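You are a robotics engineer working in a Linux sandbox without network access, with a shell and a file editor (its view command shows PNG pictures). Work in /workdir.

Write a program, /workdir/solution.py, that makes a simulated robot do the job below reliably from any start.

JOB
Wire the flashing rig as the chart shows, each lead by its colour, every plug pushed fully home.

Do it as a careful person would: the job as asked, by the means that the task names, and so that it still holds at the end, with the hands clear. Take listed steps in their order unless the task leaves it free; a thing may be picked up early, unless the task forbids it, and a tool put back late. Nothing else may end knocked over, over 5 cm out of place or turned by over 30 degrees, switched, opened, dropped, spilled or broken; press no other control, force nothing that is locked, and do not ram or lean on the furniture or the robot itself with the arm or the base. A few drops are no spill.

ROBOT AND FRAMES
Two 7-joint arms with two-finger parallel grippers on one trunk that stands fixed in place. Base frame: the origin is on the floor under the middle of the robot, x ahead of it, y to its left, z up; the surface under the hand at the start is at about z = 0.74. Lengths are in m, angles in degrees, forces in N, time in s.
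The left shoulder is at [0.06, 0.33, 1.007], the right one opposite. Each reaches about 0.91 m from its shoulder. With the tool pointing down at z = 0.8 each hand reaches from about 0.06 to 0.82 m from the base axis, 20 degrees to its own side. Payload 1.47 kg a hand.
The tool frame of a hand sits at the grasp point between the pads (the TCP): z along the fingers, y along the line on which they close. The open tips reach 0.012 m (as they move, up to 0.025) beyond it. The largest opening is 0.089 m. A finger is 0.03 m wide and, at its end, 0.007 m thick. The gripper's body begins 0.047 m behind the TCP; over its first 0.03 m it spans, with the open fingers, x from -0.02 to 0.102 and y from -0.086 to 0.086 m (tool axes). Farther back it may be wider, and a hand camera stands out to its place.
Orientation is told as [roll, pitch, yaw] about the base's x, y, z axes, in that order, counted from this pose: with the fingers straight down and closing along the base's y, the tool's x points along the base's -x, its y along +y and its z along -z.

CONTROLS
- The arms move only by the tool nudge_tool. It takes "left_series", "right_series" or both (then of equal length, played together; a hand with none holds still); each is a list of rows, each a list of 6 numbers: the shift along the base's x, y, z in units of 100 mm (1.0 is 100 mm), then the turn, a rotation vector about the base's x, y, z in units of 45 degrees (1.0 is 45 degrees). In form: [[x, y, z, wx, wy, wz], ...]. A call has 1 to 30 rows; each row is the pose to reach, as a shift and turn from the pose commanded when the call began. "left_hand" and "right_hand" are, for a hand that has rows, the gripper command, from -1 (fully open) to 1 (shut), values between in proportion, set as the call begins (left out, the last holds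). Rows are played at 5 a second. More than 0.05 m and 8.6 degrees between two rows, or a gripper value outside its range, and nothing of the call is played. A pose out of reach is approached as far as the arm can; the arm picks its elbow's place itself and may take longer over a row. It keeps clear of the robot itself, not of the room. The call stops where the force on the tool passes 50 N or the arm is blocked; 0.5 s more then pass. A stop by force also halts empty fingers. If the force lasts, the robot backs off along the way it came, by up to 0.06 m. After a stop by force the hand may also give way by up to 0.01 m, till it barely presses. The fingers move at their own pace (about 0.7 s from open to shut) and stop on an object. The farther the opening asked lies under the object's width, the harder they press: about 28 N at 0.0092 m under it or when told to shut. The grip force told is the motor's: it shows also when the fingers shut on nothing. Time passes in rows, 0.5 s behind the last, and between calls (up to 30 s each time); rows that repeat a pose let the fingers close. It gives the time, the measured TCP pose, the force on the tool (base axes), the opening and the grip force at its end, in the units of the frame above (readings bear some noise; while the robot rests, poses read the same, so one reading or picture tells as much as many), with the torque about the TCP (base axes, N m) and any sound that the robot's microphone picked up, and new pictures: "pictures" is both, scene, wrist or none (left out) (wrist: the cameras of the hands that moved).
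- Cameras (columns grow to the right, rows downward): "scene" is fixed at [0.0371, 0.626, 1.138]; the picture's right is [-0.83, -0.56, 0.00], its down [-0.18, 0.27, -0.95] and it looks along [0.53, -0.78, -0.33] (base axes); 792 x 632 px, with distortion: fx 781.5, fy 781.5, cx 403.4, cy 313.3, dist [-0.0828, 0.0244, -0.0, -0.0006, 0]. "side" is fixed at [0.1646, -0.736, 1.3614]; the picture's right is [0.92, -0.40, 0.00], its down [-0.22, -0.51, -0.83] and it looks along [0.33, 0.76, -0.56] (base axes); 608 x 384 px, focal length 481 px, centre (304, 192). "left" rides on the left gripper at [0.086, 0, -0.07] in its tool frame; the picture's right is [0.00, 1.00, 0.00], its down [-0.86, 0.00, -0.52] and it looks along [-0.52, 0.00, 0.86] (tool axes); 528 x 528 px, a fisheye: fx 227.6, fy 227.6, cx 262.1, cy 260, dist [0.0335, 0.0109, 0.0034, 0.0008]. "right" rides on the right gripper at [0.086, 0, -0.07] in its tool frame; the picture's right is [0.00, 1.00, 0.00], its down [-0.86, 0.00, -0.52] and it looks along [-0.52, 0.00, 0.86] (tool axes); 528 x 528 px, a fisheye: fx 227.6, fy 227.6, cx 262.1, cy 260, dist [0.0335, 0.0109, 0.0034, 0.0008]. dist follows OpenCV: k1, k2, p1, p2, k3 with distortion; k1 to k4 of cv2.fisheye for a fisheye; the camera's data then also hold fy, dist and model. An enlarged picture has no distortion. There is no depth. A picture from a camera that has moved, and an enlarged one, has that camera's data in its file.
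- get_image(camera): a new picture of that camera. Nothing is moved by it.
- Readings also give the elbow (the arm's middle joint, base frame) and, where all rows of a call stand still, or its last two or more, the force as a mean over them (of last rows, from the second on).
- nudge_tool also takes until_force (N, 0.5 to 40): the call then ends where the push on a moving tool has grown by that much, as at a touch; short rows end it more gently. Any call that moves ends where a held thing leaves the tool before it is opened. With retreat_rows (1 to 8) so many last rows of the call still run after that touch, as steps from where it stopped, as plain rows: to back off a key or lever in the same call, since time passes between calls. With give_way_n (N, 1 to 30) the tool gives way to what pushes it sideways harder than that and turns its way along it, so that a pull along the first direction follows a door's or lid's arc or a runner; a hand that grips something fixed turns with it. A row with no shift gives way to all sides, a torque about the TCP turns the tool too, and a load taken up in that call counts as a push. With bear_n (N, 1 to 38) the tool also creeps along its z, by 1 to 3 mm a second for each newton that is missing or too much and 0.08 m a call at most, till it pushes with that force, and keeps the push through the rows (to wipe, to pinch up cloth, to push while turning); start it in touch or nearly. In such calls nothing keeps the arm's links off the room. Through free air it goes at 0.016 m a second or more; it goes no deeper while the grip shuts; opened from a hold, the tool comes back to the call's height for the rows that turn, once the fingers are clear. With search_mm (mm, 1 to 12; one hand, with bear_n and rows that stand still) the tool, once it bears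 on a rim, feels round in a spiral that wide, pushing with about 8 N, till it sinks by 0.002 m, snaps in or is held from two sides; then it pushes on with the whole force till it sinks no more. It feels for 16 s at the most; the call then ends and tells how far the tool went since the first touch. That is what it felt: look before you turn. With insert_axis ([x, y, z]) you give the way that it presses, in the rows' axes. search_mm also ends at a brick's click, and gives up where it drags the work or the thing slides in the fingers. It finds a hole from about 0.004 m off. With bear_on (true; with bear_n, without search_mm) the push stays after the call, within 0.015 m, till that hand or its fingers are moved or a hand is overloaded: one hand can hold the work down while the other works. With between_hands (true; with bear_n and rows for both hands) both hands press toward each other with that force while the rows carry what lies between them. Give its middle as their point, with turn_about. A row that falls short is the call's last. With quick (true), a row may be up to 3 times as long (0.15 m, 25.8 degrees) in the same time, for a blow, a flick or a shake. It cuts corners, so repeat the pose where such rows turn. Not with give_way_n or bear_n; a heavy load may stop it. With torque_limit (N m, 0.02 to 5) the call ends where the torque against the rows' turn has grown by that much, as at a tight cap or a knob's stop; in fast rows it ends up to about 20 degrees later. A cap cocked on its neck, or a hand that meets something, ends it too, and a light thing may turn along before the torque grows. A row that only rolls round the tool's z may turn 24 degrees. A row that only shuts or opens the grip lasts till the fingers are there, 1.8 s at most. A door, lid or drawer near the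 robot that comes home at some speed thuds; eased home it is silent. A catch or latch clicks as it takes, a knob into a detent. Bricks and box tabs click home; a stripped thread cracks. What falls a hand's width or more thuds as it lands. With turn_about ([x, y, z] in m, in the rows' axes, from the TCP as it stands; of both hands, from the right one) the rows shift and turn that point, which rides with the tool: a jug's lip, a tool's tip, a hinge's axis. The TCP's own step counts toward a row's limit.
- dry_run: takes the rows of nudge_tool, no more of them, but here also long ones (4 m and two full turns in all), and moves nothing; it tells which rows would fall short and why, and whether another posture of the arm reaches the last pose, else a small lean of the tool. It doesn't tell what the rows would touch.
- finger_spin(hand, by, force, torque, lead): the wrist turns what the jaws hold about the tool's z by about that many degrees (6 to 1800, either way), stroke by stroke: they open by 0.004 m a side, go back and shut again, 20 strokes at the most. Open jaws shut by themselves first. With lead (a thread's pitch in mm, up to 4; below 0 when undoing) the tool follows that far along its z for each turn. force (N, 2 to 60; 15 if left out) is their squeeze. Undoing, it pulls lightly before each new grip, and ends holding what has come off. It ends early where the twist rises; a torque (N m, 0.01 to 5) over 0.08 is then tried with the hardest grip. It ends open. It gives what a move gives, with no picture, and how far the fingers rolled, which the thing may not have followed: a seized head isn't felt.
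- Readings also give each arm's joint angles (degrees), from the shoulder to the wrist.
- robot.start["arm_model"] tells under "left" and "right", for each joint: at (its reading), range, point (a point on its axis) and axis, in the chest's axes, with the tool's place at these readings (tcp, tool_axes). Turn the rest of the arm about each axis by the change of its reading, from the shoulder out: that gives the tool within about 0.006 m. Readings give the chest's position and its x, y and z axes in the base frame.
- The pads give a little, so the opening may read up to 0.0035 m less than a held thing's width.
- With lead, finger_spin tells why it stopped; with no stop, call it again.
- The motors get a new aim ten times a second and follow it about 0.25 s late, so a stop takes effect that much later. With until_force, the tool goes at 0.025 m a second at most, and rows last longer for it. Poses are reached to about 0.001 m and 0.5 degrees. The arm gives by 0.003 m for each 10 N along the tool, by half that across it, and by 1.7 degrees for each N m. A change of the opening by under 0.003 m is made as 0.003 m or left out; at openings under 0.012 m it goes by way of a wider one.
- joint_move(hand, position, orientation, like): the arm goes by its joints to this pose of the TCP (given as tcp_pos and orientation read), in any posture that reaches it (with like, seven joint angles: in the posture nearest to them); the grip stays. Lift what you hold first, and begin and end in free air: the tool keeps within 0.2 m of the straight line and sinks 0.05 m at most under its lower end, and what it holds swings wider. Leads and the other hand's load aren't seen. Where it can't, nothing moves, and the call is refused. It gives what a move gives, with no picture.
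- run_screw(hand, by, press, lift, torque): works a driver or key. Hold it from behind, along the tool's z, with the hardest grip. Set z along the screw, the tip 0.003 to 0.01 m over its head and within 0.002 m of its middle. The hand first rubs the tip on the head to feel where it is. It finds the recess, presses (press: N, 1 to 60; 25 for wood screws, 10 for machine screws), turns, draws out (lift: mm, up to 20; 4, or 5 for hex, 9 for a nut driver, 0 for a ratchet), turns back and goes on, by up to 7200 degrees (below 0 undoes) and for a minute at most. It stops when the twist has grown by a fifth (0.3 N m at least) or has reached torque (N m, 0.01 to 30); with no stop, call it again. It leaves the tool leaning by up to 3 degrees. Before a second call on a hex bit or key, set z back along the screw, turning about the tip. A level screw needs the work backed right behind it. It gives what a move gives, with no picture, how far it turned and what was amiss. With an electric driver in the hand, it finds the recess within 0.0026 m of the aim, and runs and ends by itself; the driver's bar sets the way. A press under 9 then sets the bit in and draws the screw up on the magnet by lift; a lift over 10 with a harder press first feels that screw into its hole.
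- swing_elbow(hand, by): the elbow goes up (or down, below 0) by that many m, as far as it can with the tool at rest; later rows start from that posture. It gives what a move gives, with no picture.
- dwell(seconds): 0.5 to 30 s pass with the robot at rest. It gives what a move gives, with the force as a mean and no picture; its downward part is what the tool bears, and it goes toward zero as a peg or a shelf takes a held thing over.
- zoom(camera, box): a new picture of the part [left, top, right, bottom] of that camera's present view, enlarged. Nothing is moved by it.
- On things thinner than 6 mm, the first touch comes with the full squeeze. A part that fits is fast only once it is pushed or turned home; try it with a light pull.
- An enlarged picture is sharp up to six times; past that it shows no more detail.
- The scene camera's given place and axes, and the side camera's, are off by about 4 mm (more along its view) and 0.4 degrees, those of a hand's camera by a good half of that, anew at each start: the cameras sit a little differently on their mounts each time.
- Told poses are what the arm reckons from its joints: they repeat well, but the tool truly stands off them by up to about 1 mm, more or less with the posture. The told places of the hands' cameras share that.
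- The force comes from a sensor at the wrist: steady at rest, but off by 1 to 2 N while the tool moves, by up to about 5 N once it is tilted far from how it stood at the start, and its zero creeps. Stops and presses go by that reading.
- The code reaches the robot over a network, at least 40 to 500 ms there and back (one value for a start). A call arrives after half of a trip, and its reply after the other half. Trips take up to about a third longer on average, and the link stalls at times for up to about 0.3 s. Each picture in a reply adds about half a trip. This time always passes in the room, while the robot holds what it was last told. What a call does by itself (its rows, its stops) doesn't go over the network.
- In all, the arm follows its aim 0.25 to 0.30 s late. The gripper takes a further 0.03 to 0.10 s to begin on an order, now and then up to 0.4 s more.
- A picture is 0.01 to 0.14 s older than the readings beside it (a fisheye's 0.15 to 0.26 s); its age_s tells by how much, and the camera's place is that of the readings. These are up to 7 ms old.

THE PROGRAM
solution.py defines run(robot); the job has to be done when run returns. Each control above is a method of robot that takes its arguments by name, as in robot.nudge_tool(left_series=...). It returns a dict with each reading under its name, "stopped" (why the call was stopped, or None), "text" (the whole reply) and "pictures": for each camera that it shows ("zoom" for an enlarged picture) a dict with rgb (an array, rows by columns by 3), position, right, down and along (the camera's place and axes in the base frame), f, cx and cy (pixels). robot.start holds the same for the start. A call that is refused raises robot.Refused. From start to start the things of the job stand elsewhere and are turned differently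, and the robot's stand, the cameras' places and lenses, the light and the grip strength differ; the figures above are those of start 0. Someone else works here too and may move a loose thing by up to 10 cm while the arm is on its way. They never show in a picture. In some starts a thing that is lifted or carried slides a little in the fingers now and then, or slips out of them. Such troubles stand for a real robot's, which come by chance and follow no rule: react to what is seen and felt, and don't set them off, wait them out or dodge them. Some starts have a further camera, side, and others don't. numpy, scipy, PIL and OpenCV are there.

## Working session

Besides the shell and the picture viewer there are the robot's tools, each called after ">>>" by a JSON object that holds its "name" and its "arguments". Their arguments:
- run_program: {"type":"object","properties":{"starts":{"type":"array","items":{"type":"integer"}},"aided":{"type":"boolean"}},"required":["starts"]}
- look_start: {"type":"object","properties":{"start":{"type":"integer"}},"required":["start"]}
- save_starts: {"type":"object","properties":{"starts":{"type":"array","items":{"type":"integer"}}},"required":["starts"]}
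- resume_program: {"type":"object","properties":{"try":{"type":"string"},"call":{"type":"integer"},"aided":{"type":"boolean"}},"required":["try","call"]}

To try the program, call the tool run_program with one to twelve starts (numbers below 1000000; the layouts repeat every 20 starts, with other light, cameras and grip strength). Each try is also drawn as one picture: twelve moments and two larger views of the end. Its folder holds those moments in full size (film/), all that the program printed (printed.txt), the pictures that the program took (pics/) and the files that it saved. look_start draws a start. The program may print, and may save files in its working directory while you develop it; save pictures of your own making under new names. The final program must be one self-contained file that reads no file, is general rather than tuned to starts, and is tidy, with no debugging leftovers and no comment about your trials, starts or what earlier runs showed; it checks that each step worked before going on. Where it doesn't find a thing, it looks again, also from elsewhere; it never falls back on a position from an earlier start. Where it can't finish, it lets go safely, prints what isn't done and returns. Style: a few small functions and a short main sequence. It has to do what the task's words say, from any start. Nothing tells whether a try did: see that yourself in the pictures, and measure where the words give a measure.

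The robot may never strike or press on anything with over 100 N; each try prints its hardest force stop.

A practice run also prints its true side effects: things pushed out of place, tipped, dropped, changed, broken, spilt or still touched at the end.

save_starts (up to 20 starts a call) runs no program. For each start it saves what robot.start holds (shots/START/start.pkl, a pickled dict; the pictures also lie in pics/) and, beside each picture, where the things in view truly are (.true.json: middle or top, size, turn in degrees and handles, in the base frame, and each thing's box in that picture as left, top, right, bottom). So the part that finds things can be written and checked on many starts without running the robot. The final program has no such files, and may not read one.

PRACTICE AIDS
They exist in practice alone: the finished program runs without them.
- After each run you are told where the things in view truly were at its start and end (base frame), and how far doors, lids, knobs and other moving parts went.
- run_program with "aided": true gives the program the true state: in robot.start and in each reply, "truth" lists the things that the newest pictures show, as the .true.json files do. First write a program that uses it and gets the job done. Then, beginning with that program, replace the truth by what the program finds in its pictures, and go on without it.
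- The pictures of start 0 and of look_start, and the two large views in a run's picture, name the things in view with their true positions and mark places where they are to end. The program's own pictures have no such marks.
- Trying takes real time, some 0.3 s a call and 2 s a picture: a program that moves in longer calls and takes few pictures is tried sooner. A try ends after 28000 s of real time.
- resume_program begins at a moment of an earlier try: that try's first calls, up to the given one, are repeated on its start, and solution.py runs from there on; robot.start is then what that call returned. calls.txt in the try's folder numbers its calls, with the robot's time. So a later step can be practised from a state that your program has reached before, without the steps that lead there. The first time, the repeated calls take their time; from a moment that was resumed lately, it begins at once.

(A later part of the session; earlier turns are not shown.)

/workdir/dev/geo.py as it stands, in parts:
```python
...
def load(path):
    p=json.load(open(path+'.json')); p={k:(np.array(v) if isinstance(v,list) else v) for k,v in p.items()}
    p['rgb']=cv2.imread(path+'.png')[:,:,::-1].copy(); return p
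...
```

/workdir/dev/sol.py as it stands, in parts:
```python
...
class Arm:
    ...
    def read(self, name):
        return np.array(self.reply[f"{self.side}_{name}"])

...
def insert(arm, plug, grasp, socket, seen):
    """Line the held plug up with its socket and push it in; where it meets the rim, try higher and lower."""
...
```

>>> {"name": "run_program", "arguments": {"starts": [36,37,39,40,41,42,43,44]}}

```text
start 36: the program ran to its end; ended at 761 s after 458 calls; force stops 0; side effects: none; picture: runs/021_start36/film.png
truly, at the start (base frame, m): red lead middle [0.283, 0.235, 0.749]; red plug middle [0.38, 0.281, 0.752], turned -90.0 degrees; red plug middle [0.38, 0.189, 0.752], turned -90.0 degrees; black lead middle [0.284, 0.095, 0.749]; black plug middle [0.38, 0.141, 0.752], turned -90.0 degrees; black plug middle [0.38, 0.049, 0.752], turned -90.0 degrees; yellow lead middle [0.283, -0.045, 0.749]; yellow plug middle [0.379, 0.001, 0.752], turned -90.0 degrees; yellow plug middle [0.38, -0.091, 0.752], turned -90.0 degrees; white lead middle [0.284, -0.185, 0.749]; white plug middle [0.378, -0.139, 0.751], turned -90.0 degrees; white plug middle [0.378, -0.231, 0.751], turned -90.0 degrees; bench supply middle [0.492, 0.23, 0.785], turned -90.0 degrees; board jig middle [0.492, 0.062, 0.778], turned -90.0 degrees; service box middle [0.492, -0.09, 0.774], turned -90.0 degrees; mini computer middle [0.492, -0.203, 0.774], turned -90.0 degrees
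truly, at the end (base frame, m): red lead middle [0.342, 0.153, 0.76]; red plug middle [0.432, 0.23, 0.772], turned -89.0 degrees; red plug middle [0.433, 0.075, 0.772], turned -90.0 degrees; black lead middle [0.337, 0.155, 0.759]; black plug middle [0.433, 0.19, 0.772], turned -90.0 degrees; black plug middle [0.433, 0.117, 0.772], turned -90.0 degrees; yellow lead middle [0.337, -0.026, 0.759]; yellow plug middle [0.432, 0.012, 0.772], turned -90.0 degrees; yellow plug middle [0.433, -0.066, 0.772], turned -90.0 degrees; white lead middle [0.338, -0.157, 0.758]; white plug middle [0.431, -0.114, 0.772], turned -90.0 degrees; white plug middle [0.43, -0.203, 0.771], turned -90.0 degrees; bench supply middle [0.495, 0.23, 0.785], turned -90.0 degrees; mini computer middle [0.495, -0.203, 0.774], turned -90.0 degrees; service box middle [0.495, -0.09, 0.774], turned -90.0 degrees; board jig middle [0.495, 0.062, 0.778], turned -90.0 degrees
All eight plugs are home.

start 37: the program ran to its end; ended at 796 s after 447 calls; force stops 0; side effects: none; picture: runs/021_start37/film.png
truly, at the start (base frame, m): red lead middle [0.391, 0.279, 0.749]; red plug middle [0.488, 0.323, 0.752], turned -91.0 degrees; red plug middle [0.486, 0.231, 0.752], turned -91.0 degrees; black lead middle [0.389, 0.139, 0.749]; black plug middle [0.486, 0.183, 0.752], turned -91.0 degrees; black plug middle [0.485, 0.091, 0.752], turned -91.0 degrees; yellow lead middle [0.387, -0.001, 0.749]; yellow plug middle [0.483, 0.044, 0.752], turned -91.0 degrees; yellow plug middle [0.482, -0.049, 0.752], turned -91.0 degrees; white lead middle [0.385, -0.141, 0.749]; white plug middle [0.479, -0.096, 0.751], turned -91.0 degrees; white plug middle [0.478, -0.188,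 0.751], turned -91.0 degrees; bench supply middle [0.599, 0.271, 0.785], turned -91.0 degrees; board jig middle [0.597, 0.103, 0.778], turned -91.0 degrees; brown work mat middle [0.484, 0.067, 0.747], turned -91.0 degrees; service box middle [0.595, -0.049, 0.774], turned -91.0 degrees
truly, at the end (base frame, m): red lead middle [0.448, 0.196, 0.76]; red plug middle [0.54, 0.271, 0.772], turned -90.0 degrees; red plug middle [0.537, 0.117, 0.772], turned -91.0 degrees; black lead middle [0.443, 0.198, 0.759]; black plug middle [0.539, 0.232, 0.772], turned -91.0 degrees; black plug middle [0.538, 0.159, 0.772], turned -91.0 degrees; yellow lead middle [0.44, 0.017, 0.759]; yellow plug middle [0.536, 0.054, 0.772], turned -91.0 degrees; yellow plug middle [0.535, -0.024, 0.772], turned -90.0 degrees; white lead middle [0.439, -0.115, 0.76]; white plug middle [0.532, -0.072, 0.772], turned -91.0 degrees; white plug middle [0.531, -0.161, 0.772], turned -91.0 degrees; bench supply middle [0.602, 0.271, 0.785], turned -91.0 degrees; mini computer middle [0.596, -0.162, 0.774], turned -90.0 degrees; board jig middle [0.599, 0.103, 0.778], turned -91.0 degrees; brown work mat middle [0.486, 0.067, 0.747], turned -91.0 degrees
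All eight plugs are home.

start 39: the program ran to its end; ended at 790 s after 488 calls; force stops 0; side effects: none; picture: runs/021_start39/film.png
truly, at the start (base frame, m): red lead middle [0.281, 0.17, 0.749]; red plug middle [0.377, 0.218, 0.752], turned -89.0 degrees; red plug middle [0.378, 0.126, 0.752], turned -89.0 degrees; black lead middle [0.284, 0.03, 0.749]; black plug middle [0.379, 0.078, 0.752], turned -89.0 degrees; black plug middle [0.38, -0.014, 0.752], turned -89.0 degrees; yellow lead middle [0.285, -0.11, 0.749]; yellow plug middle [0.381, -0.062, 0.752], turned -89.0 degrees; yellow plug middle [0.382, -0.154, 0.752], turned -89.0 degrees; white lead middle [0.288, -0.25, 0.749]; white plug middle [0.381, -0.202, 0.751], turned -89.0 degrees; white plug middle [0.382, -0.294, 0.751], turned -89.0 degrees; service box middle [0.494, -0.152, 0.774], turned -89.0 degrees; mini computer middle [0.496, -0.265, 0.774], turned -89.0 degrees; bench supply middle [0.49, 0.168, 0.785], turned -89.0 degrees; board jig middle [0.492, 0.0, 0.778], turned -89.0 degrees
truly, at the end (base frame, m): red lead middle [0.341, 0.089, 0.76]; red plug middle [0.431, 0.167, 0.772], turned -89.0 degrees; red plug middle [0.433, 0.013, 0.772], turned -90.0 degrees; black lead middle [0.337, 0.093, 0.759]; black plug middle [0.432, 0.128, 0.772], turned -89.0 degrees; black plug middle [0.433, 0.055, 0.772], turned -89.0 degrees; yellow lead middle [0.338, -0.09, 0.76]; yellow plug middle [0.434, -0.05, 0.772], turned -90.0 degrees; yellow plug middle [0.434, -0.129, 0.772], turned -89.0 degrees; white lead middle [0.341, -0.222, 0.76]; white plug middle [0.433, -0.177, 0.772], turned -89.0 degrees; white plug middle [0.434, -0.266, 0.772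], turned -89.0 degrees; mini computer middle [0.499, -0.265, 0.774], turned -89.0 degrees; bench supply middle [0.493, 0.168, 0.785], turned -89.0 degrees; service box middle [0.497, -0.152, 0.774], turned -89.0 degrees; brown work mat middle [0.384, -0.038, 0.747], turned -89.0 degrees
black lead to BOARD JIG MINUS: the plug slid in the fingers
All eight plugs are home.

start 40: the program ran to its end; ended at 861 s after 463 calls; force stops 0; side effects: none; picture: runs/021_start40/film.png
truly, at the start (base frame, m): red lead middle [0.383, 0.135, 0.749]; red plug middle [0.48, 0.181, 0.752], turned -90.0 degrees; red plug middle [0.48, 0.089, 0.752], turned -90.0 degrees; black lead middle [0.384, -0.005, 0.749]; black plug middle [0.48, 0.041, 0.752], turned -90.0 degrees; black plug middle [0.48, -0.051, 0.752], turned -90.0 degrees; yellow lead middle [0.384, -0.145, 0.749]; yellow plug middle [0.48, -0.099, 0.752], turned -90.0 degrees; yellow plug middle [0.48, -0.191, 0.752], turned -90.0 degrees; white lead middle [0.384, -0.285, 0.749]; white plug middle [0.478, -0.239, 0.751], turned -90.0 degrees; white plug middle [0.478, -0.331, 0.751], turned -90.0 degrees; bench supply middle [0.592, 0.13, 0.785], turned -90.0 degrees; mini computer middle [0.592, -0.303, 0.774], turned -90.0 degrees; board jig middle [0.592, -0.038, 0.778], turned -90.0 degrees; service box middle [0.592, -0.19, 0.774], turned -90.0 degrees
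truly, at the end (base frame, m): red lead middle [0.442, 0.053, 0.76]; red plug middle [0.533, 0.13, 0.772], turned -90.0 degrees; red plug middle [0.533, -0.025, 0.772], turned -90.0 degrees; black lead middle [0.437, 0.055, 0.759]; black plug middle [0.533, 0.09, 0.772], turned -90.0 degrees; black plug middle [0.533, 0.017, 0.772], turned -90.0 degrees; yellow lead middle [0.437, -0.125, 0.759]; yellow plug middle [0.532, -0.088, 0.772], turned -90.0 degrees; yellow plug middle [0.533, -0.166, 0.772], turned -90.0 degrees; white lead middle [0.438, -0.257, 0.76]; white plug middle [0.53, -0.214, 0.772], turned -90.0 degrees; white plug middle [0.531, -0.303, 0.772], turned -90.0 degrees; mini computer middle [0.595, -0.303, 0.774], turned -90.0 degrees; service box middle [0.595, -0.19, 0.774], turned -90.0 degrees; bench supply middle [0.595, 0.13, 0.785], turned -90.0 degrees; brown work mat middle [0.483, -0.075, 0.747], turned -90.0 degrees
All eight plugs are home.

start 41: the program ran to its end; ended at 1029 s after 519 calls; force stops 0; side effects: none; picture: runs/021_start41/film.png
truly, at the start (base frame, m): red lead middle [0.283, 0.185, 0.749]; red plug middle [0.38, 0.231, 0.752], turned -90.0 degrees; red plug middle [0.38, 0.139, 0.752], turned -90.0 degrees; black lead middle [0.284, 0.045, 0.749]; black plug middle [0.38, 0.091, 0.752], turned -90.0 degrees; black plug middle [0.38, -0.001, 0.752], turned -90.0 degrees; yellow lead middle [0.284, -0.095, 0.749]; yellow plug middle [0.38, -0.049, 0.752], turned -90.0 degrees; yellow plug middle [0.38, -0.141, 0.752], turned -90.0 degrees; white lead middle [0.284, -0.235, 0.749]; white plug middle [0.378, -0.189, 0.751], turned -90.0 degrees; white plug middle [0.378, -0.281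, 0.751], turned -90.0 degrees; bench supply middle [0.492, 0.18, 0.785], turned -90.0 degrees; board jig middle [0.492, 0.012, 0.778], turned -90.0 degrees; service box middle [0.492, -0.14, 0.774], turned -90.0 degrees; mini computer middle [0.492, -0.253, 0.774], turned -90.0 degrees
truly, at the end (base frame, m): red lead middle [0.344, 0.103, 0.76]; red plug middle [0.434, 0.18, 0.772], turned -90.0 degrees; red plug middle [0.435, 0.025, 0.772], turned -90.0 degrees; black lead middle [0.339, 0.106, 0.759]; black plug middle [0.434, 0.141, 0.772], turned -90.0 degrees; black plug middle [0.435, 0.067, 0.772], turned -90.0 degrees; yellow lead middle [0.339, -0.078, 0.759]; yellow plug middle [0.434, -0.038, 0.772], turned -90.0 degrees; yellow plug middle [0.434, -0.117, 0.772], turned -89.0 degrees; white lead middle [0.34, -0.209, 0.76]; white plug middle [0.432, -0.165, 0.772], turned -89.0 degrees; white plug middle [0.433, -0.253, 0.772], turned -90.0 degrees; mini computer middle [0.497, -0.253, 0.774], turned -90.0 degrees; bench supply middle [0.496, 0.181, 0.785], turned -90.0 degrees; service box middle [0.497, -0.14, 0.774], turned -89.0 degrees
red lead to DC SUPPLY PLUS: the plug slid in the fingers
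All eight plugs are home.

start 42: the program ran to its end; ended at 712 s after 462 calls; force stops 0; side effects: none; picture: runs/021_start42/film.png
truly, at the start (base frame, m): red lead middle [0.329, 0.131, 0.749]; red plug middle [0.426, 0.177, 0.752], turned -90.0 degrees; red plug middle [0.426, 0.085, 0.752], turned -90.0 degrees; black lead middle [0.329, -0.009, 0.749]; black plug middle [0.426, 0.037, 0.752], turned -90.0 degrees; black plug middle [0.426, -0.055, 0.752], turned -90.0 degrees; yellow lead middle [0.329, -0.149, 0.749]; yellow plug middle [0.425, -0.103, 0.752], turned -90.0 degrees; yellow plug middle [0.425, -0.195, 0.752], turned -90.0 degrees; white lead middle [0.329, -0.289, 0.749]; white plug middle [0.423, -0.243, 0.751], turned -90.0 degrees; white plug middle [0.423, -0.335, 0.751], turned -90.0 degrees; bench supply middle [0.538, 0.126, 0.785], turned -90.0 degrees; service box middle [0.538, -0.194, 0.774], turned -90.0 degrees; brown work mat middle [0.426, -0.079, 0.747], turned -90.0 degrees; mini computer middle [0.538, -0.307, 0.774], turned -90.0 degrees
truly, at the end (base frame, m): red lead middle [0.387, 0.049, 0.76]; red plug middle [0.478, 0.126, 0.772], turned -90.0 degrees; red plug middle [0.478, -0.029, 0.772], turned -90.0 degrees; black lead middle [0.383, 0.052, 0.759]; black plug middle [0.478, 0.086, 0.772], turned -90.0 degrees; black plug middle [0.478, 0.013, 0.772], turned -90.0 degrees; yellow lead middle [0.382, -0.13, 0.76]; yellow plug middle [0.478, -0.091, 0.772], turned -91.0 degrees; yellow plug middle [0.478, -0.17, 0.772], turned -90.0 degrees; white lead middle [0.383, -0.262, 0.76]; white plug middle [0.476, -0.218, 0.772], turned -90.0 degrees; white plug middle [0.476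, -0.307, 0.772], turned -90.0 degrees; mini computer middle [0.54, -0.307, 0.774], turned -90.0 degrees; service box middle [0.54, -0.194, 0.774], turned -90.0 degrees; bench supply middle [0.54, 0.126, 0.785], turned -90.0 degrees; brown work mat middle [0.428, -0.079, 0.747], turned -90.0 degrees
All eight plugs are home.

start 43: the program ran to its end; ended at 711 s after 448 calls; force stops 0; side effects: none; picture: runs/021_start43/film.png
truly, at the start (base frame, m): red lead middle [0.383, 0.236, 0.749]; red plug middle [0.48, 0.281, 0.752], turned -90.0 degrees; red plug middle [0.48, 0.189, 0.752], turned -90.0 degrees; black lead middle [0.382, 0.095, 0.749]; black plug middle [0.479, 0.141, 0.752], turned -90.0 degrees; black plug middle [0.478, 0.049, 0.752], turned -90.0 degrees; yellow lead middle [0.381, -0.044, 0.749]; yellow plug middle [0.477, 0.001, 0.752], turned -90.0 degrees; yellow plug middle [0.477, -0.091, 0.752], turned -90.0 degrees; white lead middle [0.38, -0.185, 0.749]; white plug middle [0.474, -0.139, 0.751], turned -90.0 degrees; white plug middle [0.474, -0.231, 0.751], turned -90.0 degrees; bench supply middle [0.592, 0.229, 0.785], turned -90.0 degrees; mini computer middle [0.588, -0.204, 0.774], turned -90.0 degrees; service box middle [0.589, -0.091, 0.774], turned -90.0 degrees; board jig middle [0.59, 0.061, 0.778], turned -90.0 degrees
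truly, at the end (base frame, m): red lead middle [0.44, 0.153, 0.76]; red plug middle [0.532, 0.229, 0.772], turned -90.0 degrees; red plug middle [0.531, 0.075, 0.772], turned -91.0 degrees; black lead middle [0.436, 0.155, 0.759]; black plug middle [0.532, 0.189, 0.772], turned -90.0 degrees; black plug middle [0.531, 0.116, 0.772], turned -90.0 degrees; yellow lead middle [0.434, -0.026, 0.759]; yellow plug middle [0.53, 0.011, 0.772], turned -91.0 degrees; yellow plug middle [0.529, -0.067, 0.772], turned -90.0 degrees; white lead middle [0.434, -0.158, 0.76]; white plug middle [0.527, -0.115, 0.772], turned -90.0 degrees; white plug middle [0.526, -0.203, 0.772], turned -91.0 degrees; bench supply middle [0.594, 0.229, 0.785], turned -90.0 degrees; mini computer middle [0.591, -0.204, 0.774], turned -90.0 degrees; service box middle [0.592, -0.091, 0.774], turned -90.0 degrees
All eight plugs are home.

start 44: the program ran to its end; ended at 892 s after 505 calls; force stops 0; side effects: none; picture: runs/021_start44/film.png
truly, at the start (base frame, m): red lead middle [0.289, 0.122, 0.749]; red plug middle [0.386, 0.166, 0.752], turned -91.0 degrees; red plug middle [0.384, 0.074, 0.752], turned -91.0 degrees; black lead middle [0.286, -0.019, 0.749]; black plug middle [0.383, 0.026, 0.752], turned -91.0 degrees; black plug middle [0.381, -0.066, 0.752], turned -91.0 degrees; yellow lead middle [0.283, -0.158, 0.749]; yellow plug middle [0.38, -0.114, 0.752], turned -91.0 degrees; yellow plug middle [0.378, -0.206, 0.752], turned -91.0 degrees; white lead middle [0.281, -0.299, 0.749]; white plug middle [0.375, -0.254, 0.751], turned -91.0 degrees; white plug middle [0.374, -0.346, 0.751], turned -91.0 degrees; bench supply middle [0.497,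 0.113, 0.785], turned -91.0 degrees; board jig middle [0.494, -0.055, 0.778], turned -91.0 degrees; brown work mat middle [0.381, -0.09, 0.747], turned -91.0 degrees; wiring chart middle [0.702, -0.055, 0.873], turned -92.0 degrees
truly, at the end (base frame, m): red lead middle [0.345, 0.038, 0.76]; red plug middle [0.437, 0.114, 0.772], turned -91.0 degrees; red plug middle [0.434, -0.041, 0.772], turned -92.0 degrees; black lead middle [0.34, 0.041, 0.759]; black plug middle [0.436, 0.074, 0.772], turned -91.0 degrees; black plug middle [0.435, 0.001, 0.772], turned -91.0 degrees; yellow lead middle [0.336, -0.14, 0.759]; yellow plug middle [0.433, -0.104, 0.772], turned -91.0 degrees; yellow plug middle [0.431, -0.182, 0.772], turned -91.0 degrees; white lead middle [0.334, -0.273, 0.76]; white plug middle [0.428, -0.23, 0.772], turned -91.0 degrees; white plug middle [0.426, -0.319, 0.772], turned -91.0 degrees; mini computer middle [0.491, -0.32, 0.774], turned -91.0 degrees; service box middle [0.493, -0.207, 0.774], turned -91.0 degrees; bench supply middle [0.499, 0.113, 0.785], turned -91.0 degrees; brown work mat middle [0.383, -0.09, 0.747], turned -91.0 degrees
red lead to DC SUPPLY PLUS: the plug slid in the fingers
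red lead to BOARD JIG PLUS: the plug slid in the fingers
All eight plugs are home.
```

```bash
cd /workdir; python3 dev/summ.py runs/021_* | cut -c1-220; grep -h "== slide" runs/021_*/log.txt | awk '{ if ($4>0.5||$4<-0.5||$3<0.6) print }' | tr '\n' ';'; echo; grep -h "^== push " runs/021_*/log.txt | awk '{a[$3]=a[$3]" "$4} END{for(k in a) print k,a[k]}'
```

```text
021_start36 surv 0.81 lab 0.86 empty 0.91 0.48 full 0.91 0.63 gap -6.01 0.32 close 0.93 like 0.68 slide 0.80 lineup 0.79 H [771.4, 772.09] pushes 8 q7 153.9
021_start37 surv 0.84 lab 0.86 empty 0.91 0.39 full 0.88 0.62 gap -5.99 -0.54 close 0.93 like 0.79 slide 0.19 lineup 0.80 H [772.34, 771.23] pushes 8 q7 161.7
021_start39 surv 0.81 lab 0.78 empty 0.91 0.76 full 0.94 0.61 gap -2.28 -0.58 close 0.94 like 0.63 slide 1.32 lineup 0.82 H [773.21, 771.94] pushes 8 q7 153.7
      !! line_up black BOARD JIG MINUS Miss('the plug slid in the fingers')
      !! insert black BOARD JIG MINUS Miss('the plug slid in the fingers')
021_start40 surv 0.81 lab 0.86 empty 0.91 0.51 full 0.90 0.62 gap -4.92 -0.39 close 0.93 like 0.67 slide 0.07 lineup 0.79 H [772.63, 770.82] pushes 8 q7 154.7
021_start41 surv 0.81 lab 0.87 empty 0.87 0.36 full 0.94 0.63 gap -1.56 4.04 close 0.94 like 0.70 slide 1.41 lineup 0.81 H [771.41, 771.31] pushes 9 q7 153.5
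      !! line_up red DC SUPPLY PLUS Miss('the plug slid in the fingers')
      !! insert red DC SUPPLY PLUS Miss('the plug slid in the fingers')
      >> push_home white
021_start42 surv 0.81 lab 0.87 empty 0.88 0.54 full 0.94 0.62 gap -1.64 -0.11 close 0.93 like 0.70 slide 0.17 lineup 0.77 H [771.18, 771.19] pushes 8 q7 154.7
021_start43 surv 0.85 lab 0.86 empty 0.88 0.44 full 0.94 0.62 gap -1.76 0.16 close 0.93 like 0.75 slide 0.12 lineup 0.80 H [769.28, 770.85] pushes 8 q7 157.6
021_start44 surv 0.81 lab 0.85 empty 0.91 0.46 full 0.92 0.62 gap -2.97 -0.34 close 0.86 like 0.65 slide 1.12 lineup 0.78 H [772.53, 773.2] pushes 8 q7 157.2
      !! line_up red DC SUPPLY PLUS Miss('the plug slid in the fingers')
      !! insert red DC SUPPLY PLUS Miss('the plug slid in the fingers')
      !! line_up red BOARD JIG PLUS Miss('the plug slid in the fingers')
      !! insert red BOARD JIG PLUS Miss('the plug slid in the fingers')
== slide 0.76 -0.56;== slide 0.83 -0.8;== slide 0.72 -1.32;== slide 0.7 -1.41;== slide 0.69 -1.12;== slide 0.78 -0.97;
red  15.78 15.59 16.7 16.56 16.4 16.75 15.71 16.03 16.04 16.17 14.52 14.75 14.81 14.01 15.75 16.71
white  11.09 11.95 11.38 12.54 11.61 12.61 10.2 11.66 13.51 10.07 12.45 10.4 10.87 10.76 11.56 10.99 11.51
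yellow  14.82 15.37 14.3 14.57 14.31 14.74 13.8 14.75 14.31 15.23 14.12 14.72 13.72 14.08 14.06 15.25
black  16.74 15.64 15.8 15.57 16.23 18.3 16.49 15.57 15.44 15.54 15.69 14.74 14.87 15.28 14.97 15.21
```

```bash
cd /workdir; n=$(grep -n ">> push_home white" runs/021_start41/log.txt | cut -d: -f1); sed -n "$((n-44)),$((n+24))p" runs/021_start41/log.txt | grep -v zoom | cut -c1-190
```

```text
   368 nudge r t=730.3 [-0.0, -0.0, -11.0, 0.0, 0.0, 0.0] {'until_force': 3} p [375.8, -189.2, 771.0] o [0.1, -0.1, -0.4] F [-0.3, 0.9, 1.8] w 0.0248 q7 -123.6 stopped in row 15 (right hand)
   369 nudge r t=731.9 [0.0, 0.0, 2.0, 0.0, 0.0, 0.0]  p [375.7, -189.3, 772.9] o [0.1, -0.2, -0.4] F [0.6, 0.9, 0.4] w 0.0244 q7 -123.8  
   370 nudge r t=733.5 [0.0, -0.4, 0.5, -0.1, 0.2, 0.2] {'until_force': 8} p [375.8, -189.3, 772.9] o [0.1, -0.2, -0.4] F [0.4, 0.9, 0.2] w 0.0244 q7 -123.8  
   371 nudge r t=735.3 [0.0, 0.0, 0.0, 0.0, 0.0, 0.0] {'right_hand': 1.0} p [375.8, -189.6, 773.0] o [0.1, -0.2, 0.1] F [0.0, 0.9, 0.2] w 0.0159 q7 -124.2  
== pick_up white G(reach=[ 26.85  -0.66 -22.78],top=[  1.47  32.45 121.5 ])
   373 nudge r t=739.1 [0.0, 0.0, 38.3, -0.1, 0.2, -0.0] {'until_force': 8} p [375.5, -189.4, 811.5] o [-0.2, 0.0, 0.1] F [0.1, 0.8, -0.1] w 0.0159 q7 -125.4  
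   374 nudge r t=742.2 [32.4, 24.9, -0.2, 0.2, -0.0, -0.3] {'until_force': 8} p [407.8, -165.0, 811.8] o [0.1, -0.2, -0.3] F [0.1, 0.8, 0.1] w 0.0159 q7 -127.2  
   375 nudge r t=744.3 [0.1, 0.5, -17.7, -0.1, 0.2, 0.1] {'until_force': 8} p [408.6, -164.6, 793.9] o [0.3, 0.3, -0.3] F [0.2, 1.0, 0.2] w 0.0159 q7 -126.1  
== slide 0.94 0.05
== line_up white SERVICE BOX HOST [G(reach=[ 26.7   -0.62 -22.97],top=[  1.47  32.45 121.5 ]), S(0.96,[ 444.9 -165.2  771.3],-0.2)]
   377 nudge r t=746.7 [7.1, 0.1, 0.4, -0.3, -0.3, 0.1] {'until_force': 8} p [414.8, -164.5, 794.1] o [-0.4, 0.2, -0.3] F [0.0, 0.8, 0.2] w 0.0159 q7 -125.8  
   378 nudge r t=748.2 [0.9, 0.0, 0.2, 0.4, -0.2, 0.1] {'until_force': 8} p [416.0, -164.0, 793.8] o [0.0, -0.1, -0.3] F [0.0, 0.8, 0.2] w 0.0159 q7 -125.8  
   379 nudge r t=749.9 [-0.3, -0.5, 0.5, 0.0, 0.1, 0.1] {'until_force': 8} p [415.6, -165.0, 794.9] o [0.0, -0.1, -0.3] F [0.4, 0.8, 0.4] w 0.0159 q7 -126.0  
   380 nudge r t=751.5 [0.1, 0.5, -0.6, 0.0, 0.1, 0.1] {'until_force': 8} p [416.2, -164.1, 793.9] o [0.0, -0.1, 0.2] F [0.2, 0.9, 0.1] w 0.0159 q7 -126.2  
>> push white
   381 nudge r t=753.7 [6.0, -0.0, 0.0, 0.0, 0.0, 0.0]  p [419.8, -164.3, 794.0] o [0.0, 0.1, 0.3] F [-4.4, 0.7, 2.3] w 0.0159 q7 -126.5  
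   382 nudge r t=755.4 [3.0, -0.1, 0.4, 0.0, 0.0, 0.0]  p [420.7, -164.5, 794.2] o [-0.1, 0.4, 0.4] F [-7.0, 1.2, 2.0] w 0.0159 q7 -126.7  
   383 nudge r t=757.2 [3.0, 0.0, 0.4, 0.0, 0.0, 0.0]  p [422.4, -164.6, 794.2] o [-0.2, 0.6, 0.4] F [-11.5, -0.2, 3.8] w 0.0159 q7 -126.8  
   384 nudge r t=759.1 [3.0, -0.2, 0.7, 0.0, 0.0, 0.0]  p [423.6, -164.6, 794.3] o [-0.3, 0.8, 0.4] F [-14.9, -1.8, 6.1] w 0.0159 q7 -126.8  
   385 nudge r t=760.9 [3.0, -0.6, 0.7, 0.0, 0.0, 0.0]  p [430.3, -164.9, 796.0] o [0.0, 0.2, 0.2] F [-7.9, 0.1, 3.6] w 0.0159 q7 -126.9  
   386 nudge r t=762.7 [3.0, -0.2, 0.7, 0.0, 0.0, 0.0]  p [430.3, -165.0, 796.0] o [0.0, 0.3, 0.3] F [-13.6, 0.2, 4.4] w 0.0159 q7 -126.9  
   387 nudge r t=764.5 [3.0, -0.2, 0.7, 0.0, 0.0, 0.0]  p [430.4, -165.0, 796.0] o [-0.1, 0.4, 0.3] F [-20.5, -0.7, 5.4] w 0.0159 q7 -127.0  
   388 nudge r t=766.2 [3.0, -0.3, 0.7, 0.0, 0.0, 0.0]  p [430.6, -164.9, 796.0] o [-0.1, 0.4, 0.3] F [-25.2, -1.1, 8.1] w 0.0159 q7 -127.5  
   389 nudge r t=768.1 [3.0, -0.4, 0.7, 0.0, 0.0, 0.0]  p [430.8, -164.9, 796.1] o [-0.1, 0.5, 0.4] F [-30.6, -0.2, 8.0] w 0.0159 q7 -127.6  
   390 nudge r t=769.8 [3.0, -0.3, 0.7, 0.0, 0.0, 0.0]  p [431.3, -164.7, 796.8] o [-0.2, 0.9, 0.5] F [-33.6, 0.0, 8.8] w 0.0159 q7 -127.9  
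   391 nudge r t=771.6 [3.0, -0.2, 0.7, 0.0, 0.0, 0.0]  p [431.5, -164.6, 796.9] o [-0.2, 1.0, 0.4] F [-39.6, -1.8, 11.4] w 0.0159 q7 -127.8  
   392 nudge r t=773.2 [1.1, -0.6, 0.7, 0.0, 0.0, 0.0]  p [431.7, -164.8, 796.9] o [-0.2, 1.0, 0.5] F [-40.9, -1.1, 11.6] w 0.0159 q7 -128.0  
   393 nudge r t=775.6 [-16.4, -0.4, 2.3, 0.0, 0.0, 0.0]  p [432.3, -166.2, 800.2] o [0.2, 0.6, 0.6] F [-4.3, 5.0, -5.7] w 0.0159 q7 -128.5  
   394 nudge r t=777.2 [-1.8, 0.8, -1.2, 0.0, 0.0, 0.0]  p [431.9, -166.2, 799.7] o [0.1, 0.5, 0.4] F [-2.5, 3.5, -5.9] w 0.0159 q7 -128.1  
   395 nudge r t=778.9 [-1.1, 0.5, -1.2, 0.0, 0.0, 0.0]  p [431.7, -166.4, 798.7] o [0.0, 0.4, 0.3] F [-1.9, 2.3, -5.8] w 0.0159 q7 -127.9  
   396 nudge r t=780.6 [-0.8, 0.3, -1.2, 0.0, 0.0, 0.0]  p [431.4, -166.5, 797.7] o [0.0, 0.3, 0.3] F [-1.9, 1.2, -5.5] w 0.0159 q7 -127.6  
== push white 13.51
== insert white SERVICE BOX HOST None
   397 nudge r t=782.9 [0.0, 0.0, 0.0, 0.0, 0.0, 0.0] {'right_hand': 0.44} p [430.8, -166.3, 797.6] o [0.0, 0.5, 0.3] F [-3.7, -1.0, -1.2] w 0.0248 q7 -127.7  
   398 nudge r t=785.2 [0.0, 0.0, 67.4, 0.0, 0.0, 0.0]  p [433.0, -166.3, 867.7] o [0.1, -0.2, 0.0] F [0.4, 0.9, -0.1] w 0.0248 q7 -131.2  
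   399 nudge r t=787.3 [0.0, 0.0, 0.0, 0.0, 0.0, 0.0] {'right_hand': -1.0} p [433.0, -166.3, 867.6] o [0.1, -0.2, -0.1] F [0.6, 1.0, 0.2] w 0.0888 q7 -131.2  
   400 nudge r t=789.2 [-34.2, 3.8, -2.6, -0.1, 0.2, 0.1]  p [399.0, -162.4, 864.9] o [-0.1, 0.4, 0.0] F [0.5, 0.9, 0.0] w 0.0888 q7 -127.5  
   401 nudge r t=792.4 [-0.2, -0.1, -43.6, 0.1, -0.4, -0.0] {'until_force': 8} p [398.3, -162.4, 821.4] o [0.0, -0.1, 0.2] F [0.4, 0.8, 0.2] w 0.0888 q7 -128.0  
== measure_socket SERVICE BOX HOST [S(0.90,[ 446.6 -166.4  771.3],0.7), S(0.28,[ 449.5 -166.6  771.3],0.7)]
== rear white S(0.97,[ 428.6 -166.2  771.3],0.7) gap 4.04
== inspect_socket white SERVICE BOX HOST [S(0.90,[ 446.6 -166.4  771.3],0.7), 4.04]
>> push_home white
   403 nudge r t=795.6 [24.3, -4.3, 0.0, -0.0, 0.1, 0.5] {'until_force': 8} p [423.0, -167.2, 821.1] o [0.0, -0.1, 0.7] F [0.2, 0.8, 0.3] w 0.0888 q7 -130.9  
   404 nudge r t=797.7 [0.0, 0.0, 0.0, 0.0, 0.0, 0.0] {'right_hand': 0.24} p [422.9, -167.3, 821.0] o [0.0, -0.1, 0.7] F [0.1, 0.9, 0.3] w 0.0344 q7 -130.9  
   405 nudge r t=800.4 [-0.3, 0.6, -33.7, -0.0, 0.1, -0.0] {'until_force': 8} p [422.3, -166.3, 787.0] o [0.0, -0.1, 0.7] F [0.3, 0.9, 0.3] w 0.0344 q7 -127.7  
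   406 nudge r t=802.5 [0.0, 0.0, 0.0, 0.0, 0.0, 0.0] {'right_hand': 1.0} p [422.3, -166.6, 786.8] o [0.1, 0.1, 0.7] F [0.1, 0.4, 0.2] w 0.0159 q7 -128.0  
>> push white
   407 nudge r t=804.5 [6.0, 0.1, 0.0, 0.0, 0.0, 0.0]  p [422.5, -166.5, 786.9] o [-0.1, 0.5, 0.9] F [-11.7, -1.1, 6.6] w 0.0159 q7 -128.2  
   408 nudge r t=806.5 [3.0, -0.2, 0.7, 0.0, 0.0, 0.0]  p [423.3, -166.2, 787.2] o [-0.2, 0.8, 1.0] F [-15.5, -1.5, 5.5] w 0.0159 q7 -128.4  
   409 nudge r t=808.2 [3.0, -0.3, 0.7, 0.0, 0.0, 0.0]  p [427.6, -165.9, 787.3] o [-0.1, 0.9, 1.0] F [-13.3, 0.4, 1.7] w 0.0159 q7 -128.4  ['heard: snap']
   410 nudge r t=810.1 [3.0, 0.1, 0.3, 0.0, 0.0, 0.0]  p [427.7, -165.8, 787.3] o [-0.2, 1.0, 0.9] F [-18.7, 0.0, 4.4] w 0.0159 q7 -128.4  
   411 nudge r t=811.9 [-7.5, -0.1, 0.8, 0.0, 0.0, 0.0]  p [427.7, -165.9, 787.3] o [0.1, 0.7, 0.9] F [-2.3, 3.0, -6.5] w 0.0159 q7 -128.3  
   412 nudge r t=813.5 [-1.0, 0.5, -1.3, 0.0, 0.0, 0.0]  p [427.6, -165.8, 787.2] o [0.0, 0.5, 0.8] F [-2.5, 1.2, -5.6] w 0.0159 q7 -128.0  
   413 nudge r t=815.1 [-1.0, 0.2, -1.2, 0.0, 0.0, 0.0]  p [427.6, -165.9, 787.1] o [0.1, 0.4, 0.8] F [-2.2, 2.0, 0.2] w 0.0159 q7 -128.0  
== push white 10.07
== push_home white None
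   414 nudge r t=816.9 [0.0, 0.0, 0.0, 0.0, 0.0, 0.0] {'right_hand': 0.44} p [428.1, -166.1, 787.9] o [0.1, 0.4, 0.8] F [0.1, 0.9, 0.3] w 0.0248 q7 -128.1  
   415 nudge r t=819.5 [0.0, 0.0, 77.1, 0.0, 0.0, 0.0]  p [428.1, -166.3, 864.7] o [0.1, 0.2, 0.7] F [0.1, 1.0, 0.2] w 0.0248 q7 -133.7  
   416 nudge r t=821.5 [0.0, 0.0, 0.0, 0.0, 0.0, 0.0] {'right_hand': -1.0} p [428.2, -166.3, 864.6] o [0.1, 0.2, 0.7] F [0.2, 1.0, 0.2] w 0.0888 q7 -133.7  
   417 nudge r t=823.1 [-29.4, 3.8, 0.4, -0.1, -0.2, -0.7]  p [398.7, -162.4, 864.8] o [-0.2, -0.2, 0.2] F [0.3, 0.9, 0.4] w 0.0888 q7 -128.9  
   418 nudge r t=826.2 [0.1, -0.1, -43.5, 0.2, 0.2, -0.2] {'until_force': 8} p [398.3, -162.0, 822.1] o [0.1, 0.3, -0.3] F [0.2, 1.0, 0.1] w 0.0888 q7 -130.9  
== measure_socket SERVICE BOX HOST [S(0.90,[ 447.2 -166.1  771.3],0.7), S(0.18,[ 447.2 -166.2  771.3],0.7)]
== rear white S(0.97,[ 433.6 -166.2  771.3],0.7) gap -0.46
== inspect_socket white SERVICE BOX HOST [S(0.90,[ 447.2 -166.1  771.3],0.7), -0.46]
== connect white SERVICE BOX HOST True
```

```bash
cd /workdir; ls shots | tr '\n' ' '; cat > tmp/m2.py <<'E'
import sys,json,glob,cv2,pickle,numpy as np
sys.path.insert(0,'dev'); from mont import mont
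ims=[]
for s in range(20):
    st=pickle.load(open(f'shots/{s}/start.pkl','rb')); p=st['pictures']['scene']
    T=[t for f in glob.glob(f'shots/{s}/pics/*.true.json') for t in (lambda j:j if isinstance(j,list) else j.get('things',[]))(json.load(open(f)))]
    mat=[t for t in T if 'mat' in json.dumps(t)[:60]][0]; m=[v for v in mat.values() if isinstance(v,list) and len(v)==3][0]
    c=np.array([m[0]+0.322,m[1]+0.037,0.873]); up=np.array([np.sin(.35),0,np.cos(.35)])
    u,v=np.meshgrid(np.linspace(.21,-.21,400),np.linspace(.14,-.14,266))
    P=c+u[...,None]*[0,1,0]+v[...,None]*up-p['position']
    x,y,z=P@p['right'],P@p['down'],P@p['along']; x/=z;y/=z; r2=x*x+y*y; k=1+p['dist'][0]*r2+p['dist'][1]*r2*r2
    ims.append(cv2.remap(p['rgb'][...,::-1].copy(),np.float32(p['cx']+p['f']*x*k),np.float32(p['cy']+p['f']*y*k),cv2.INTER_CUBIC))
cv2.imwrite('tmp/a.png',np.vstack([np.hstack(ims[i:i+4]) for i in range(0,20,4)]))
E
python3 tmp/m2.py
```

```text
0 1 10 11 12 13 14 15 16 17 18 19 2 3 4 5 6 7 8 9 Traceback (most recent call last):
  File "/workdir/tmp/m2.py", line 7, in <module>
    mat=[t for t in T if 'mat' in json.dumps(t)[:60]][0]; m=[v for v in mat.values() if isinstance(v,list) and len(v)==3][0]
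        ~~~~~~~~~~~~~~~~~~~~~~~~~~~~~~~~~~~~~~~~~~~~~^^^
IndexError: list index out of range
```

View /workdir/tmp/a.png

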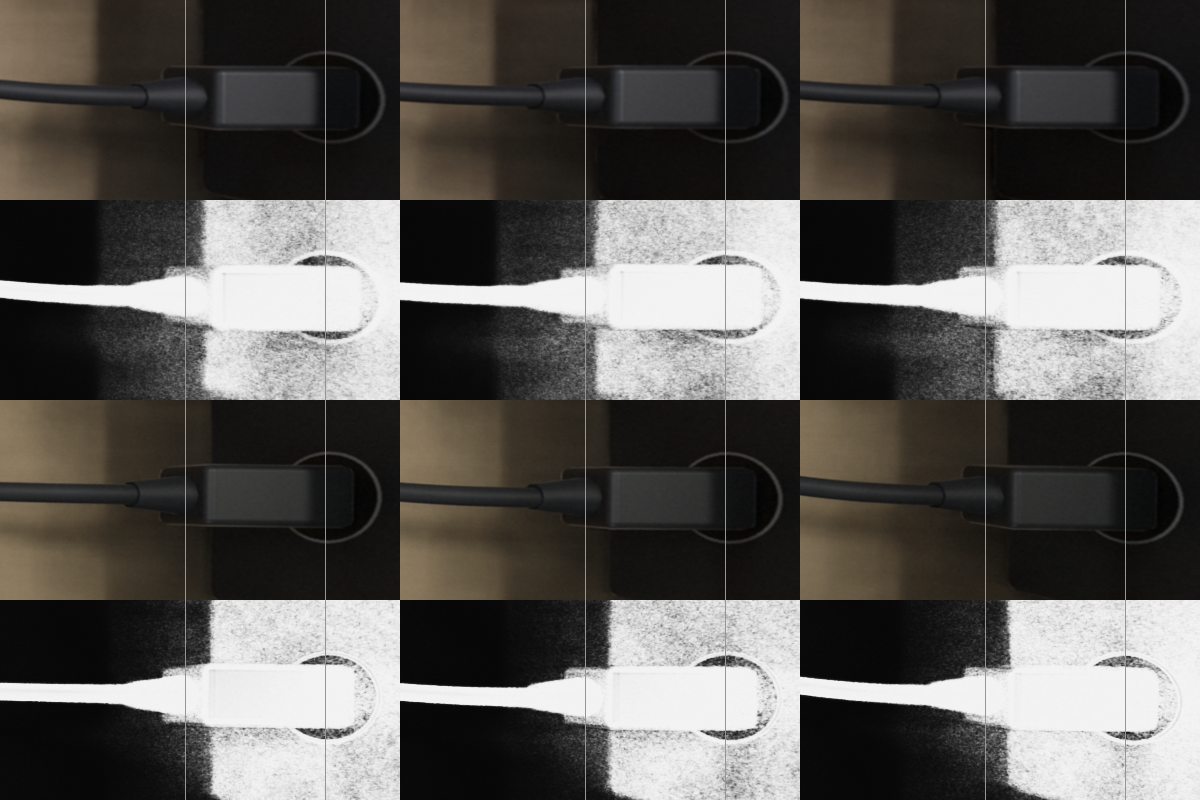

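```bash
cd /workdir; ls shots/0 shots/0/pics; f=$(ls shots/0/pics/*scene.true.json shots/0/*scene.true.json 2>/dev/null | head -1); head -c 500 $f
```

```text
shots/0:
pics
start.pkl

shots/0/pics:
000_left.json
000_left.png
000_left.true.json
000_right.json
000_right.png
000_right.true.json
000_scene.json
000_scene.png
000_scene.true.json
000_side.json
000_side.png
000_side.true.json
{"time_s": 0.0, "things": [{"name": "red lead", "centre": [0.383, 0.135, 0.749], "corners": [[0.337, 0.161, 0.748], [0.332, 0.111, 0.748], [0.456, 0.089, 0.752], [0.456, 0.181, 0.752]], "top_z": 0.752, "box": [303, 450, 462, 531]}, {"name": "red plug", "centre": [0.48, 0.181, 0.752], "size": [0.012, 0.012, 0.052], "yaw": -90.0, "tilt": 90, "foot_top_z": [0.746, 0.758], "box": [263, 473, 306, 496]}, {"name": "red plug", "centre": [0.48, 0.089, 0.752], "size": [0.012, 0.012, 0.052], "yaw": -90.0, 
```

```bash
cd /workdir; python3 - <<'E'
s=open('tmp/m2.py').read()
a=s.index("    mat=[t"); b=s.index("    c=np")
s=s[:a]+"    m=np.array([t['centre'] for t in T if t['name']=='black lead'][0])+[0.096,-0.07,0]\n"+s[b:]
open('tmp/m2.py','w').write(s)
E
python3 tmp/m2.py && echo ok
```

```text
ok
```

View /workdir/tmp/a.png

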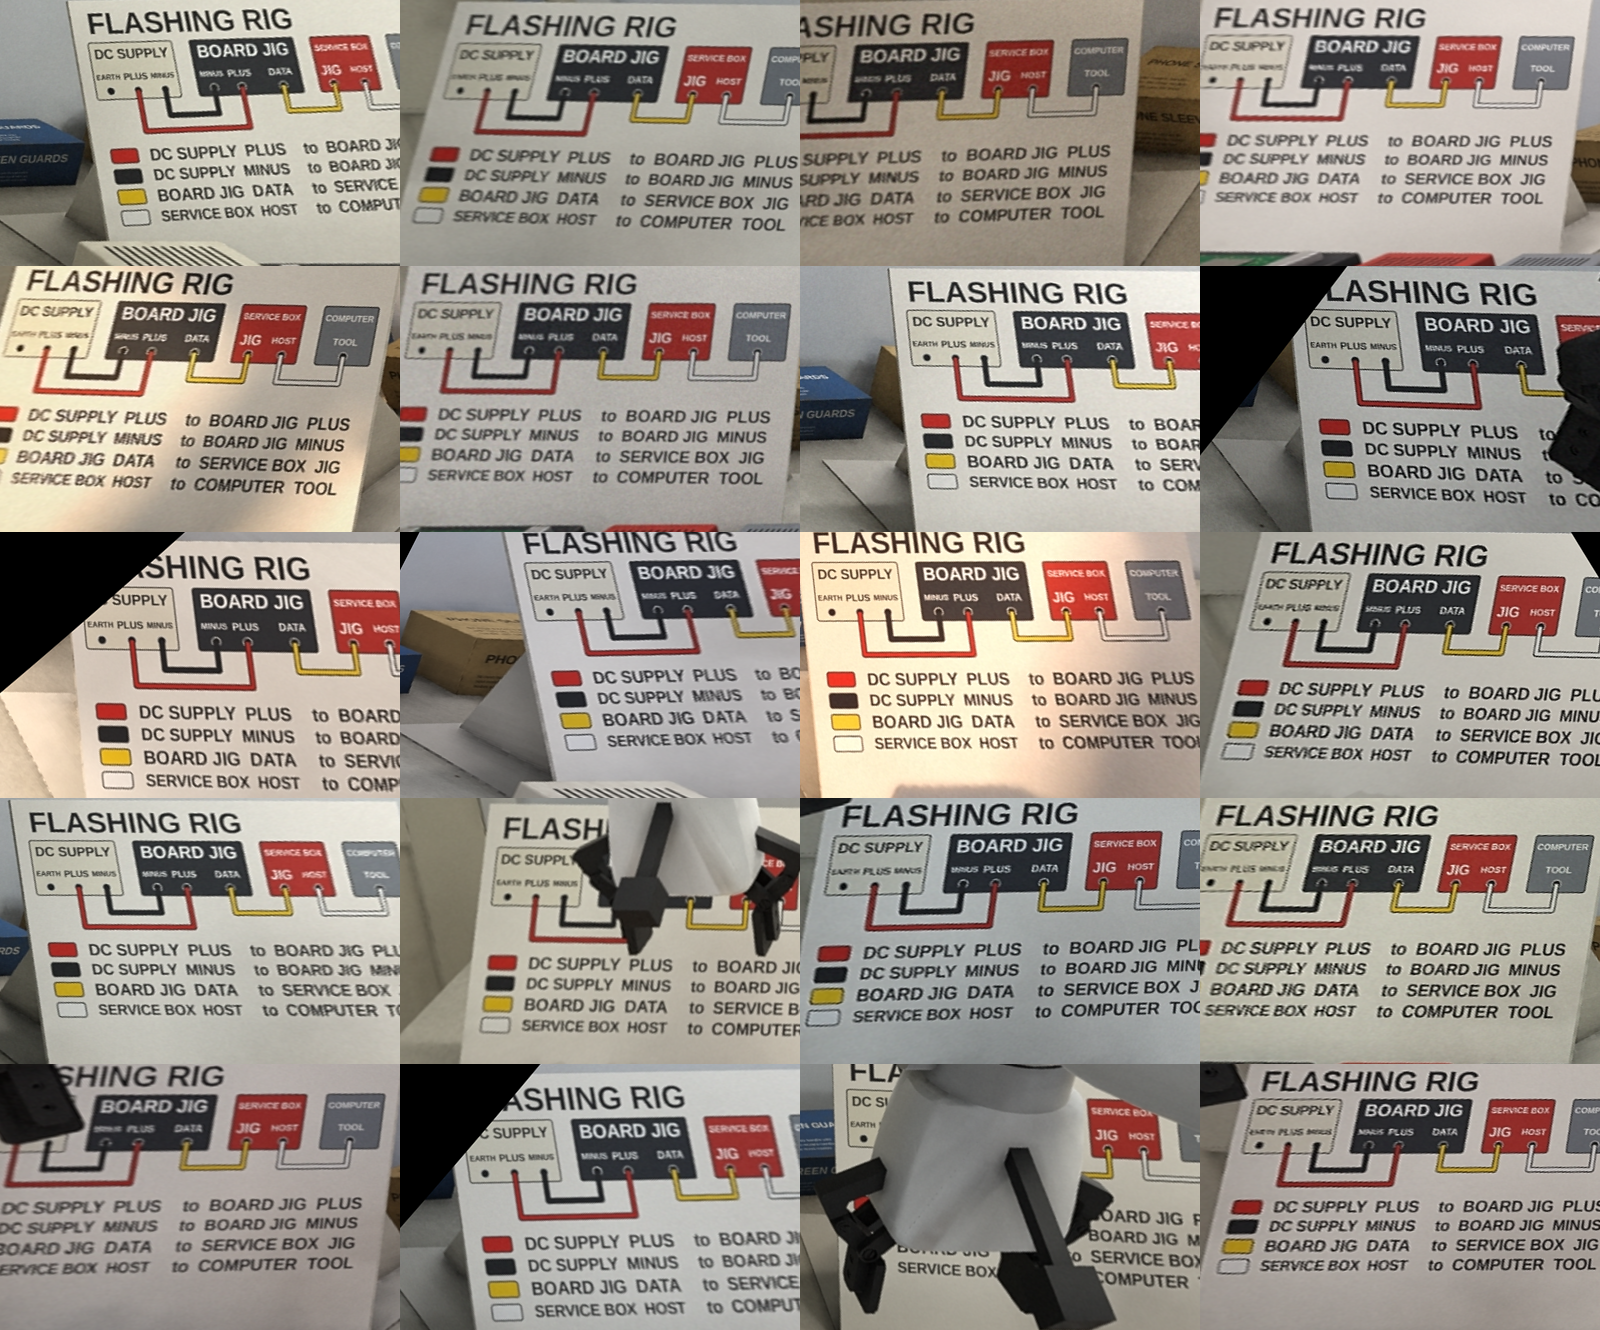

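```bash
cd /workdir; awk 'length>120{print FILENAME": "FNR": "length}' dev/sol.py; wc -l dev/sol.py; python3 - <<'E'
import ast,re
src=open('/workdir/dev/sol.py').read(); t=ast.parse(src)
names=set()
for n in t.body:
    if isinstance(n,(ast.FunctionDef,ast.ClassDef)): names.add(n.name)
    elif isinstance(n,ast.Assign):
        for x in ast.walk(n.targets[0]):
            if isinstance(x,ast.Name): names.add(x.id)
    elif isinstance(n,(ast.Import,ast.ImportFrom)):
        for a in n.names: names.add(a.asname or a.name)
for n in ast.walk(t):
    if isinstance(n,ast.FunctionDef):
        names.add(n.name)
        used={x.id for x in ast.walk(n) if isinstance(x,ast.Name) and isinstance(x.ctx,ast.Load)}
        for a in n.args.args:
            if a.arg not in used and a.arg!='self': print('unused arg',n.name,a.arg)
        for x in ast.walk(n):
            if isinstance(x,ast.Name) and isinstance(x.ctx,ast.Store) and x.id not in used and x.id!='_': print('unused var',n.name,x.id)
print([n for n in names if len(re.findall(r'\b'+n+r'\b',src))<2])
E
sed -n '/^def pinch/,/^def push(/p' dev/sol.py
```

```text
dev/sol.py: 557: 122
693 dev/sol.py
['run']
def pinch(arm, lying, offset, opening):
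    """Shut the fingers on the lead, offset ahead of the plug's middle, with their tips just over the mat."""
    spot = lying.point + offset * heading(lying.yaw)[0]
    arm.grip(opening)
    arm.move(at_level(spot, arm.place[2]), lying.yaw, within=1)
    arm.move(at_level(spot, arm.mat + FINGER_REACH + 5), lying.yaw, within=1)
    if arm.shift(-11 * UP, pace=0.5, until_force=3):
        raise Miss("the fingers did not feel the mat")
    arm.shift(2 * UP)
    arm.move(at_level(spot, arm.place[2] + 0.5), lying.yaw, within=1)
    arm.grip(0)


def draw_clear(arm, lying, seen):
    """Take a hemmed-in plug wherever the fingers get down, and bring it over the free place before its socket."""
    ahead = heading(seen.yaw)[0]
    for offset, opening in SPARE_GRIPS:
        offset = min(offset, (seen.point - lying.point) @ ahead - HAND_FRONT)
        with suppress(Miss):
            arm.move(at_level(arm.place, arm.mat + CARRY_RISE), lying.yaw)
            pinch(arm, lying, offset, opening)
            if arm.read("grip_width") > 0.001:
                arm.move(at_level(arm.place, arm.mat + CARRY_RISE), lying.yaw)
                arm.move(at_level(seen.point + (offset - 45) * ahead, arm.mat + CARRY_RISE), seen.yaw)
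                return


def pick_up(arm, plug, lying, seen):
    """Take the plug by its sides, and note how it sits in the hand."""
    try:
        pinch(arm, lying, BODY / 2 - GRIP_BACK, plug.width + FINGER_PLAY)
    except Miss:
        draw_clear(arm, lying, seen)
        raise
    if not arm.holds(plug):
        raise Miss("the fingers missed the plug")
    view = arm.look(lying.point, 36)
    top = mirror_line(view, plug, lying.point + UP * plug.height / 2, arm.yaw)
    tip = top + (BODY / 2 + plug.nose) * heading(arm.yaw)[0] - UP * plug.height / 2
    return Grasp(view.to_camera(top), view.to_camera(tip), plug_rear(view, plug, top, arm.yaw, 0),
                 arm.turn.inv().apply(tip - arm.place))


def hand_place(grasp, seen, gap):
    """Where the TCP stands when the plug's tip is gap before the socket."""
    return seen.point - gap * heading(seen.yaw)[0] - Rotation.from_euler("z", seen.yaw, degrees=True).apply(grasp.reach)


def carry(arm, grasp, seen):
    """Lift the plug over the other leads and bring it before the socket."""
    ahead = heading(seen.yaw)[0]
    goal = hand_place(grasp, seen, STAND_OFF)
    back = max(0, (arm.place - goal) @ ahead)
    arm.move(at_level(arm.place - back * ahead, arm.mat + CARRY_RISE), arm.yaw)
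    arm.move(at_level(goal, arm.mat + CARRY_RISE), seen.yaw)


def line_up(arm, plug, grasp, socket, seen):
    """See the held plug and its socket in one picture; give both anew."""
    arm.move(hand_place(grasp, seen, STAND_OFF), seen.yaw, within=1)
    if not arm.holds(plug):
        raise Miss("the plug slipped out")
    view = arm.look(seen.point - 28 * heading(seen.yaw)[0], 38)
    likeness, slide = best_fit(correlate(plug_rear(view, plug, view.from_camera(grasp.top), arm.yaw, 8), grasp.rear), 0.2)
    if likeness < 0.3 or abs(slide[0]) > 0.9:
        raise Miss("the plug slid in the fingers")
    seen = match_socket(view, socket, seen.point, seen.yaw, (3, 4), 0.2, BETWEEN_FINGERS)
    if seen.score < 0.45:
        raise Miss("the socket is not before the plug")
    return grasp._replace(reach=arm.turn.inv().apply(view.from_camera(grasp.tip) - arm.place)), seen


def push(arm, plug, mouth, yaw):
```

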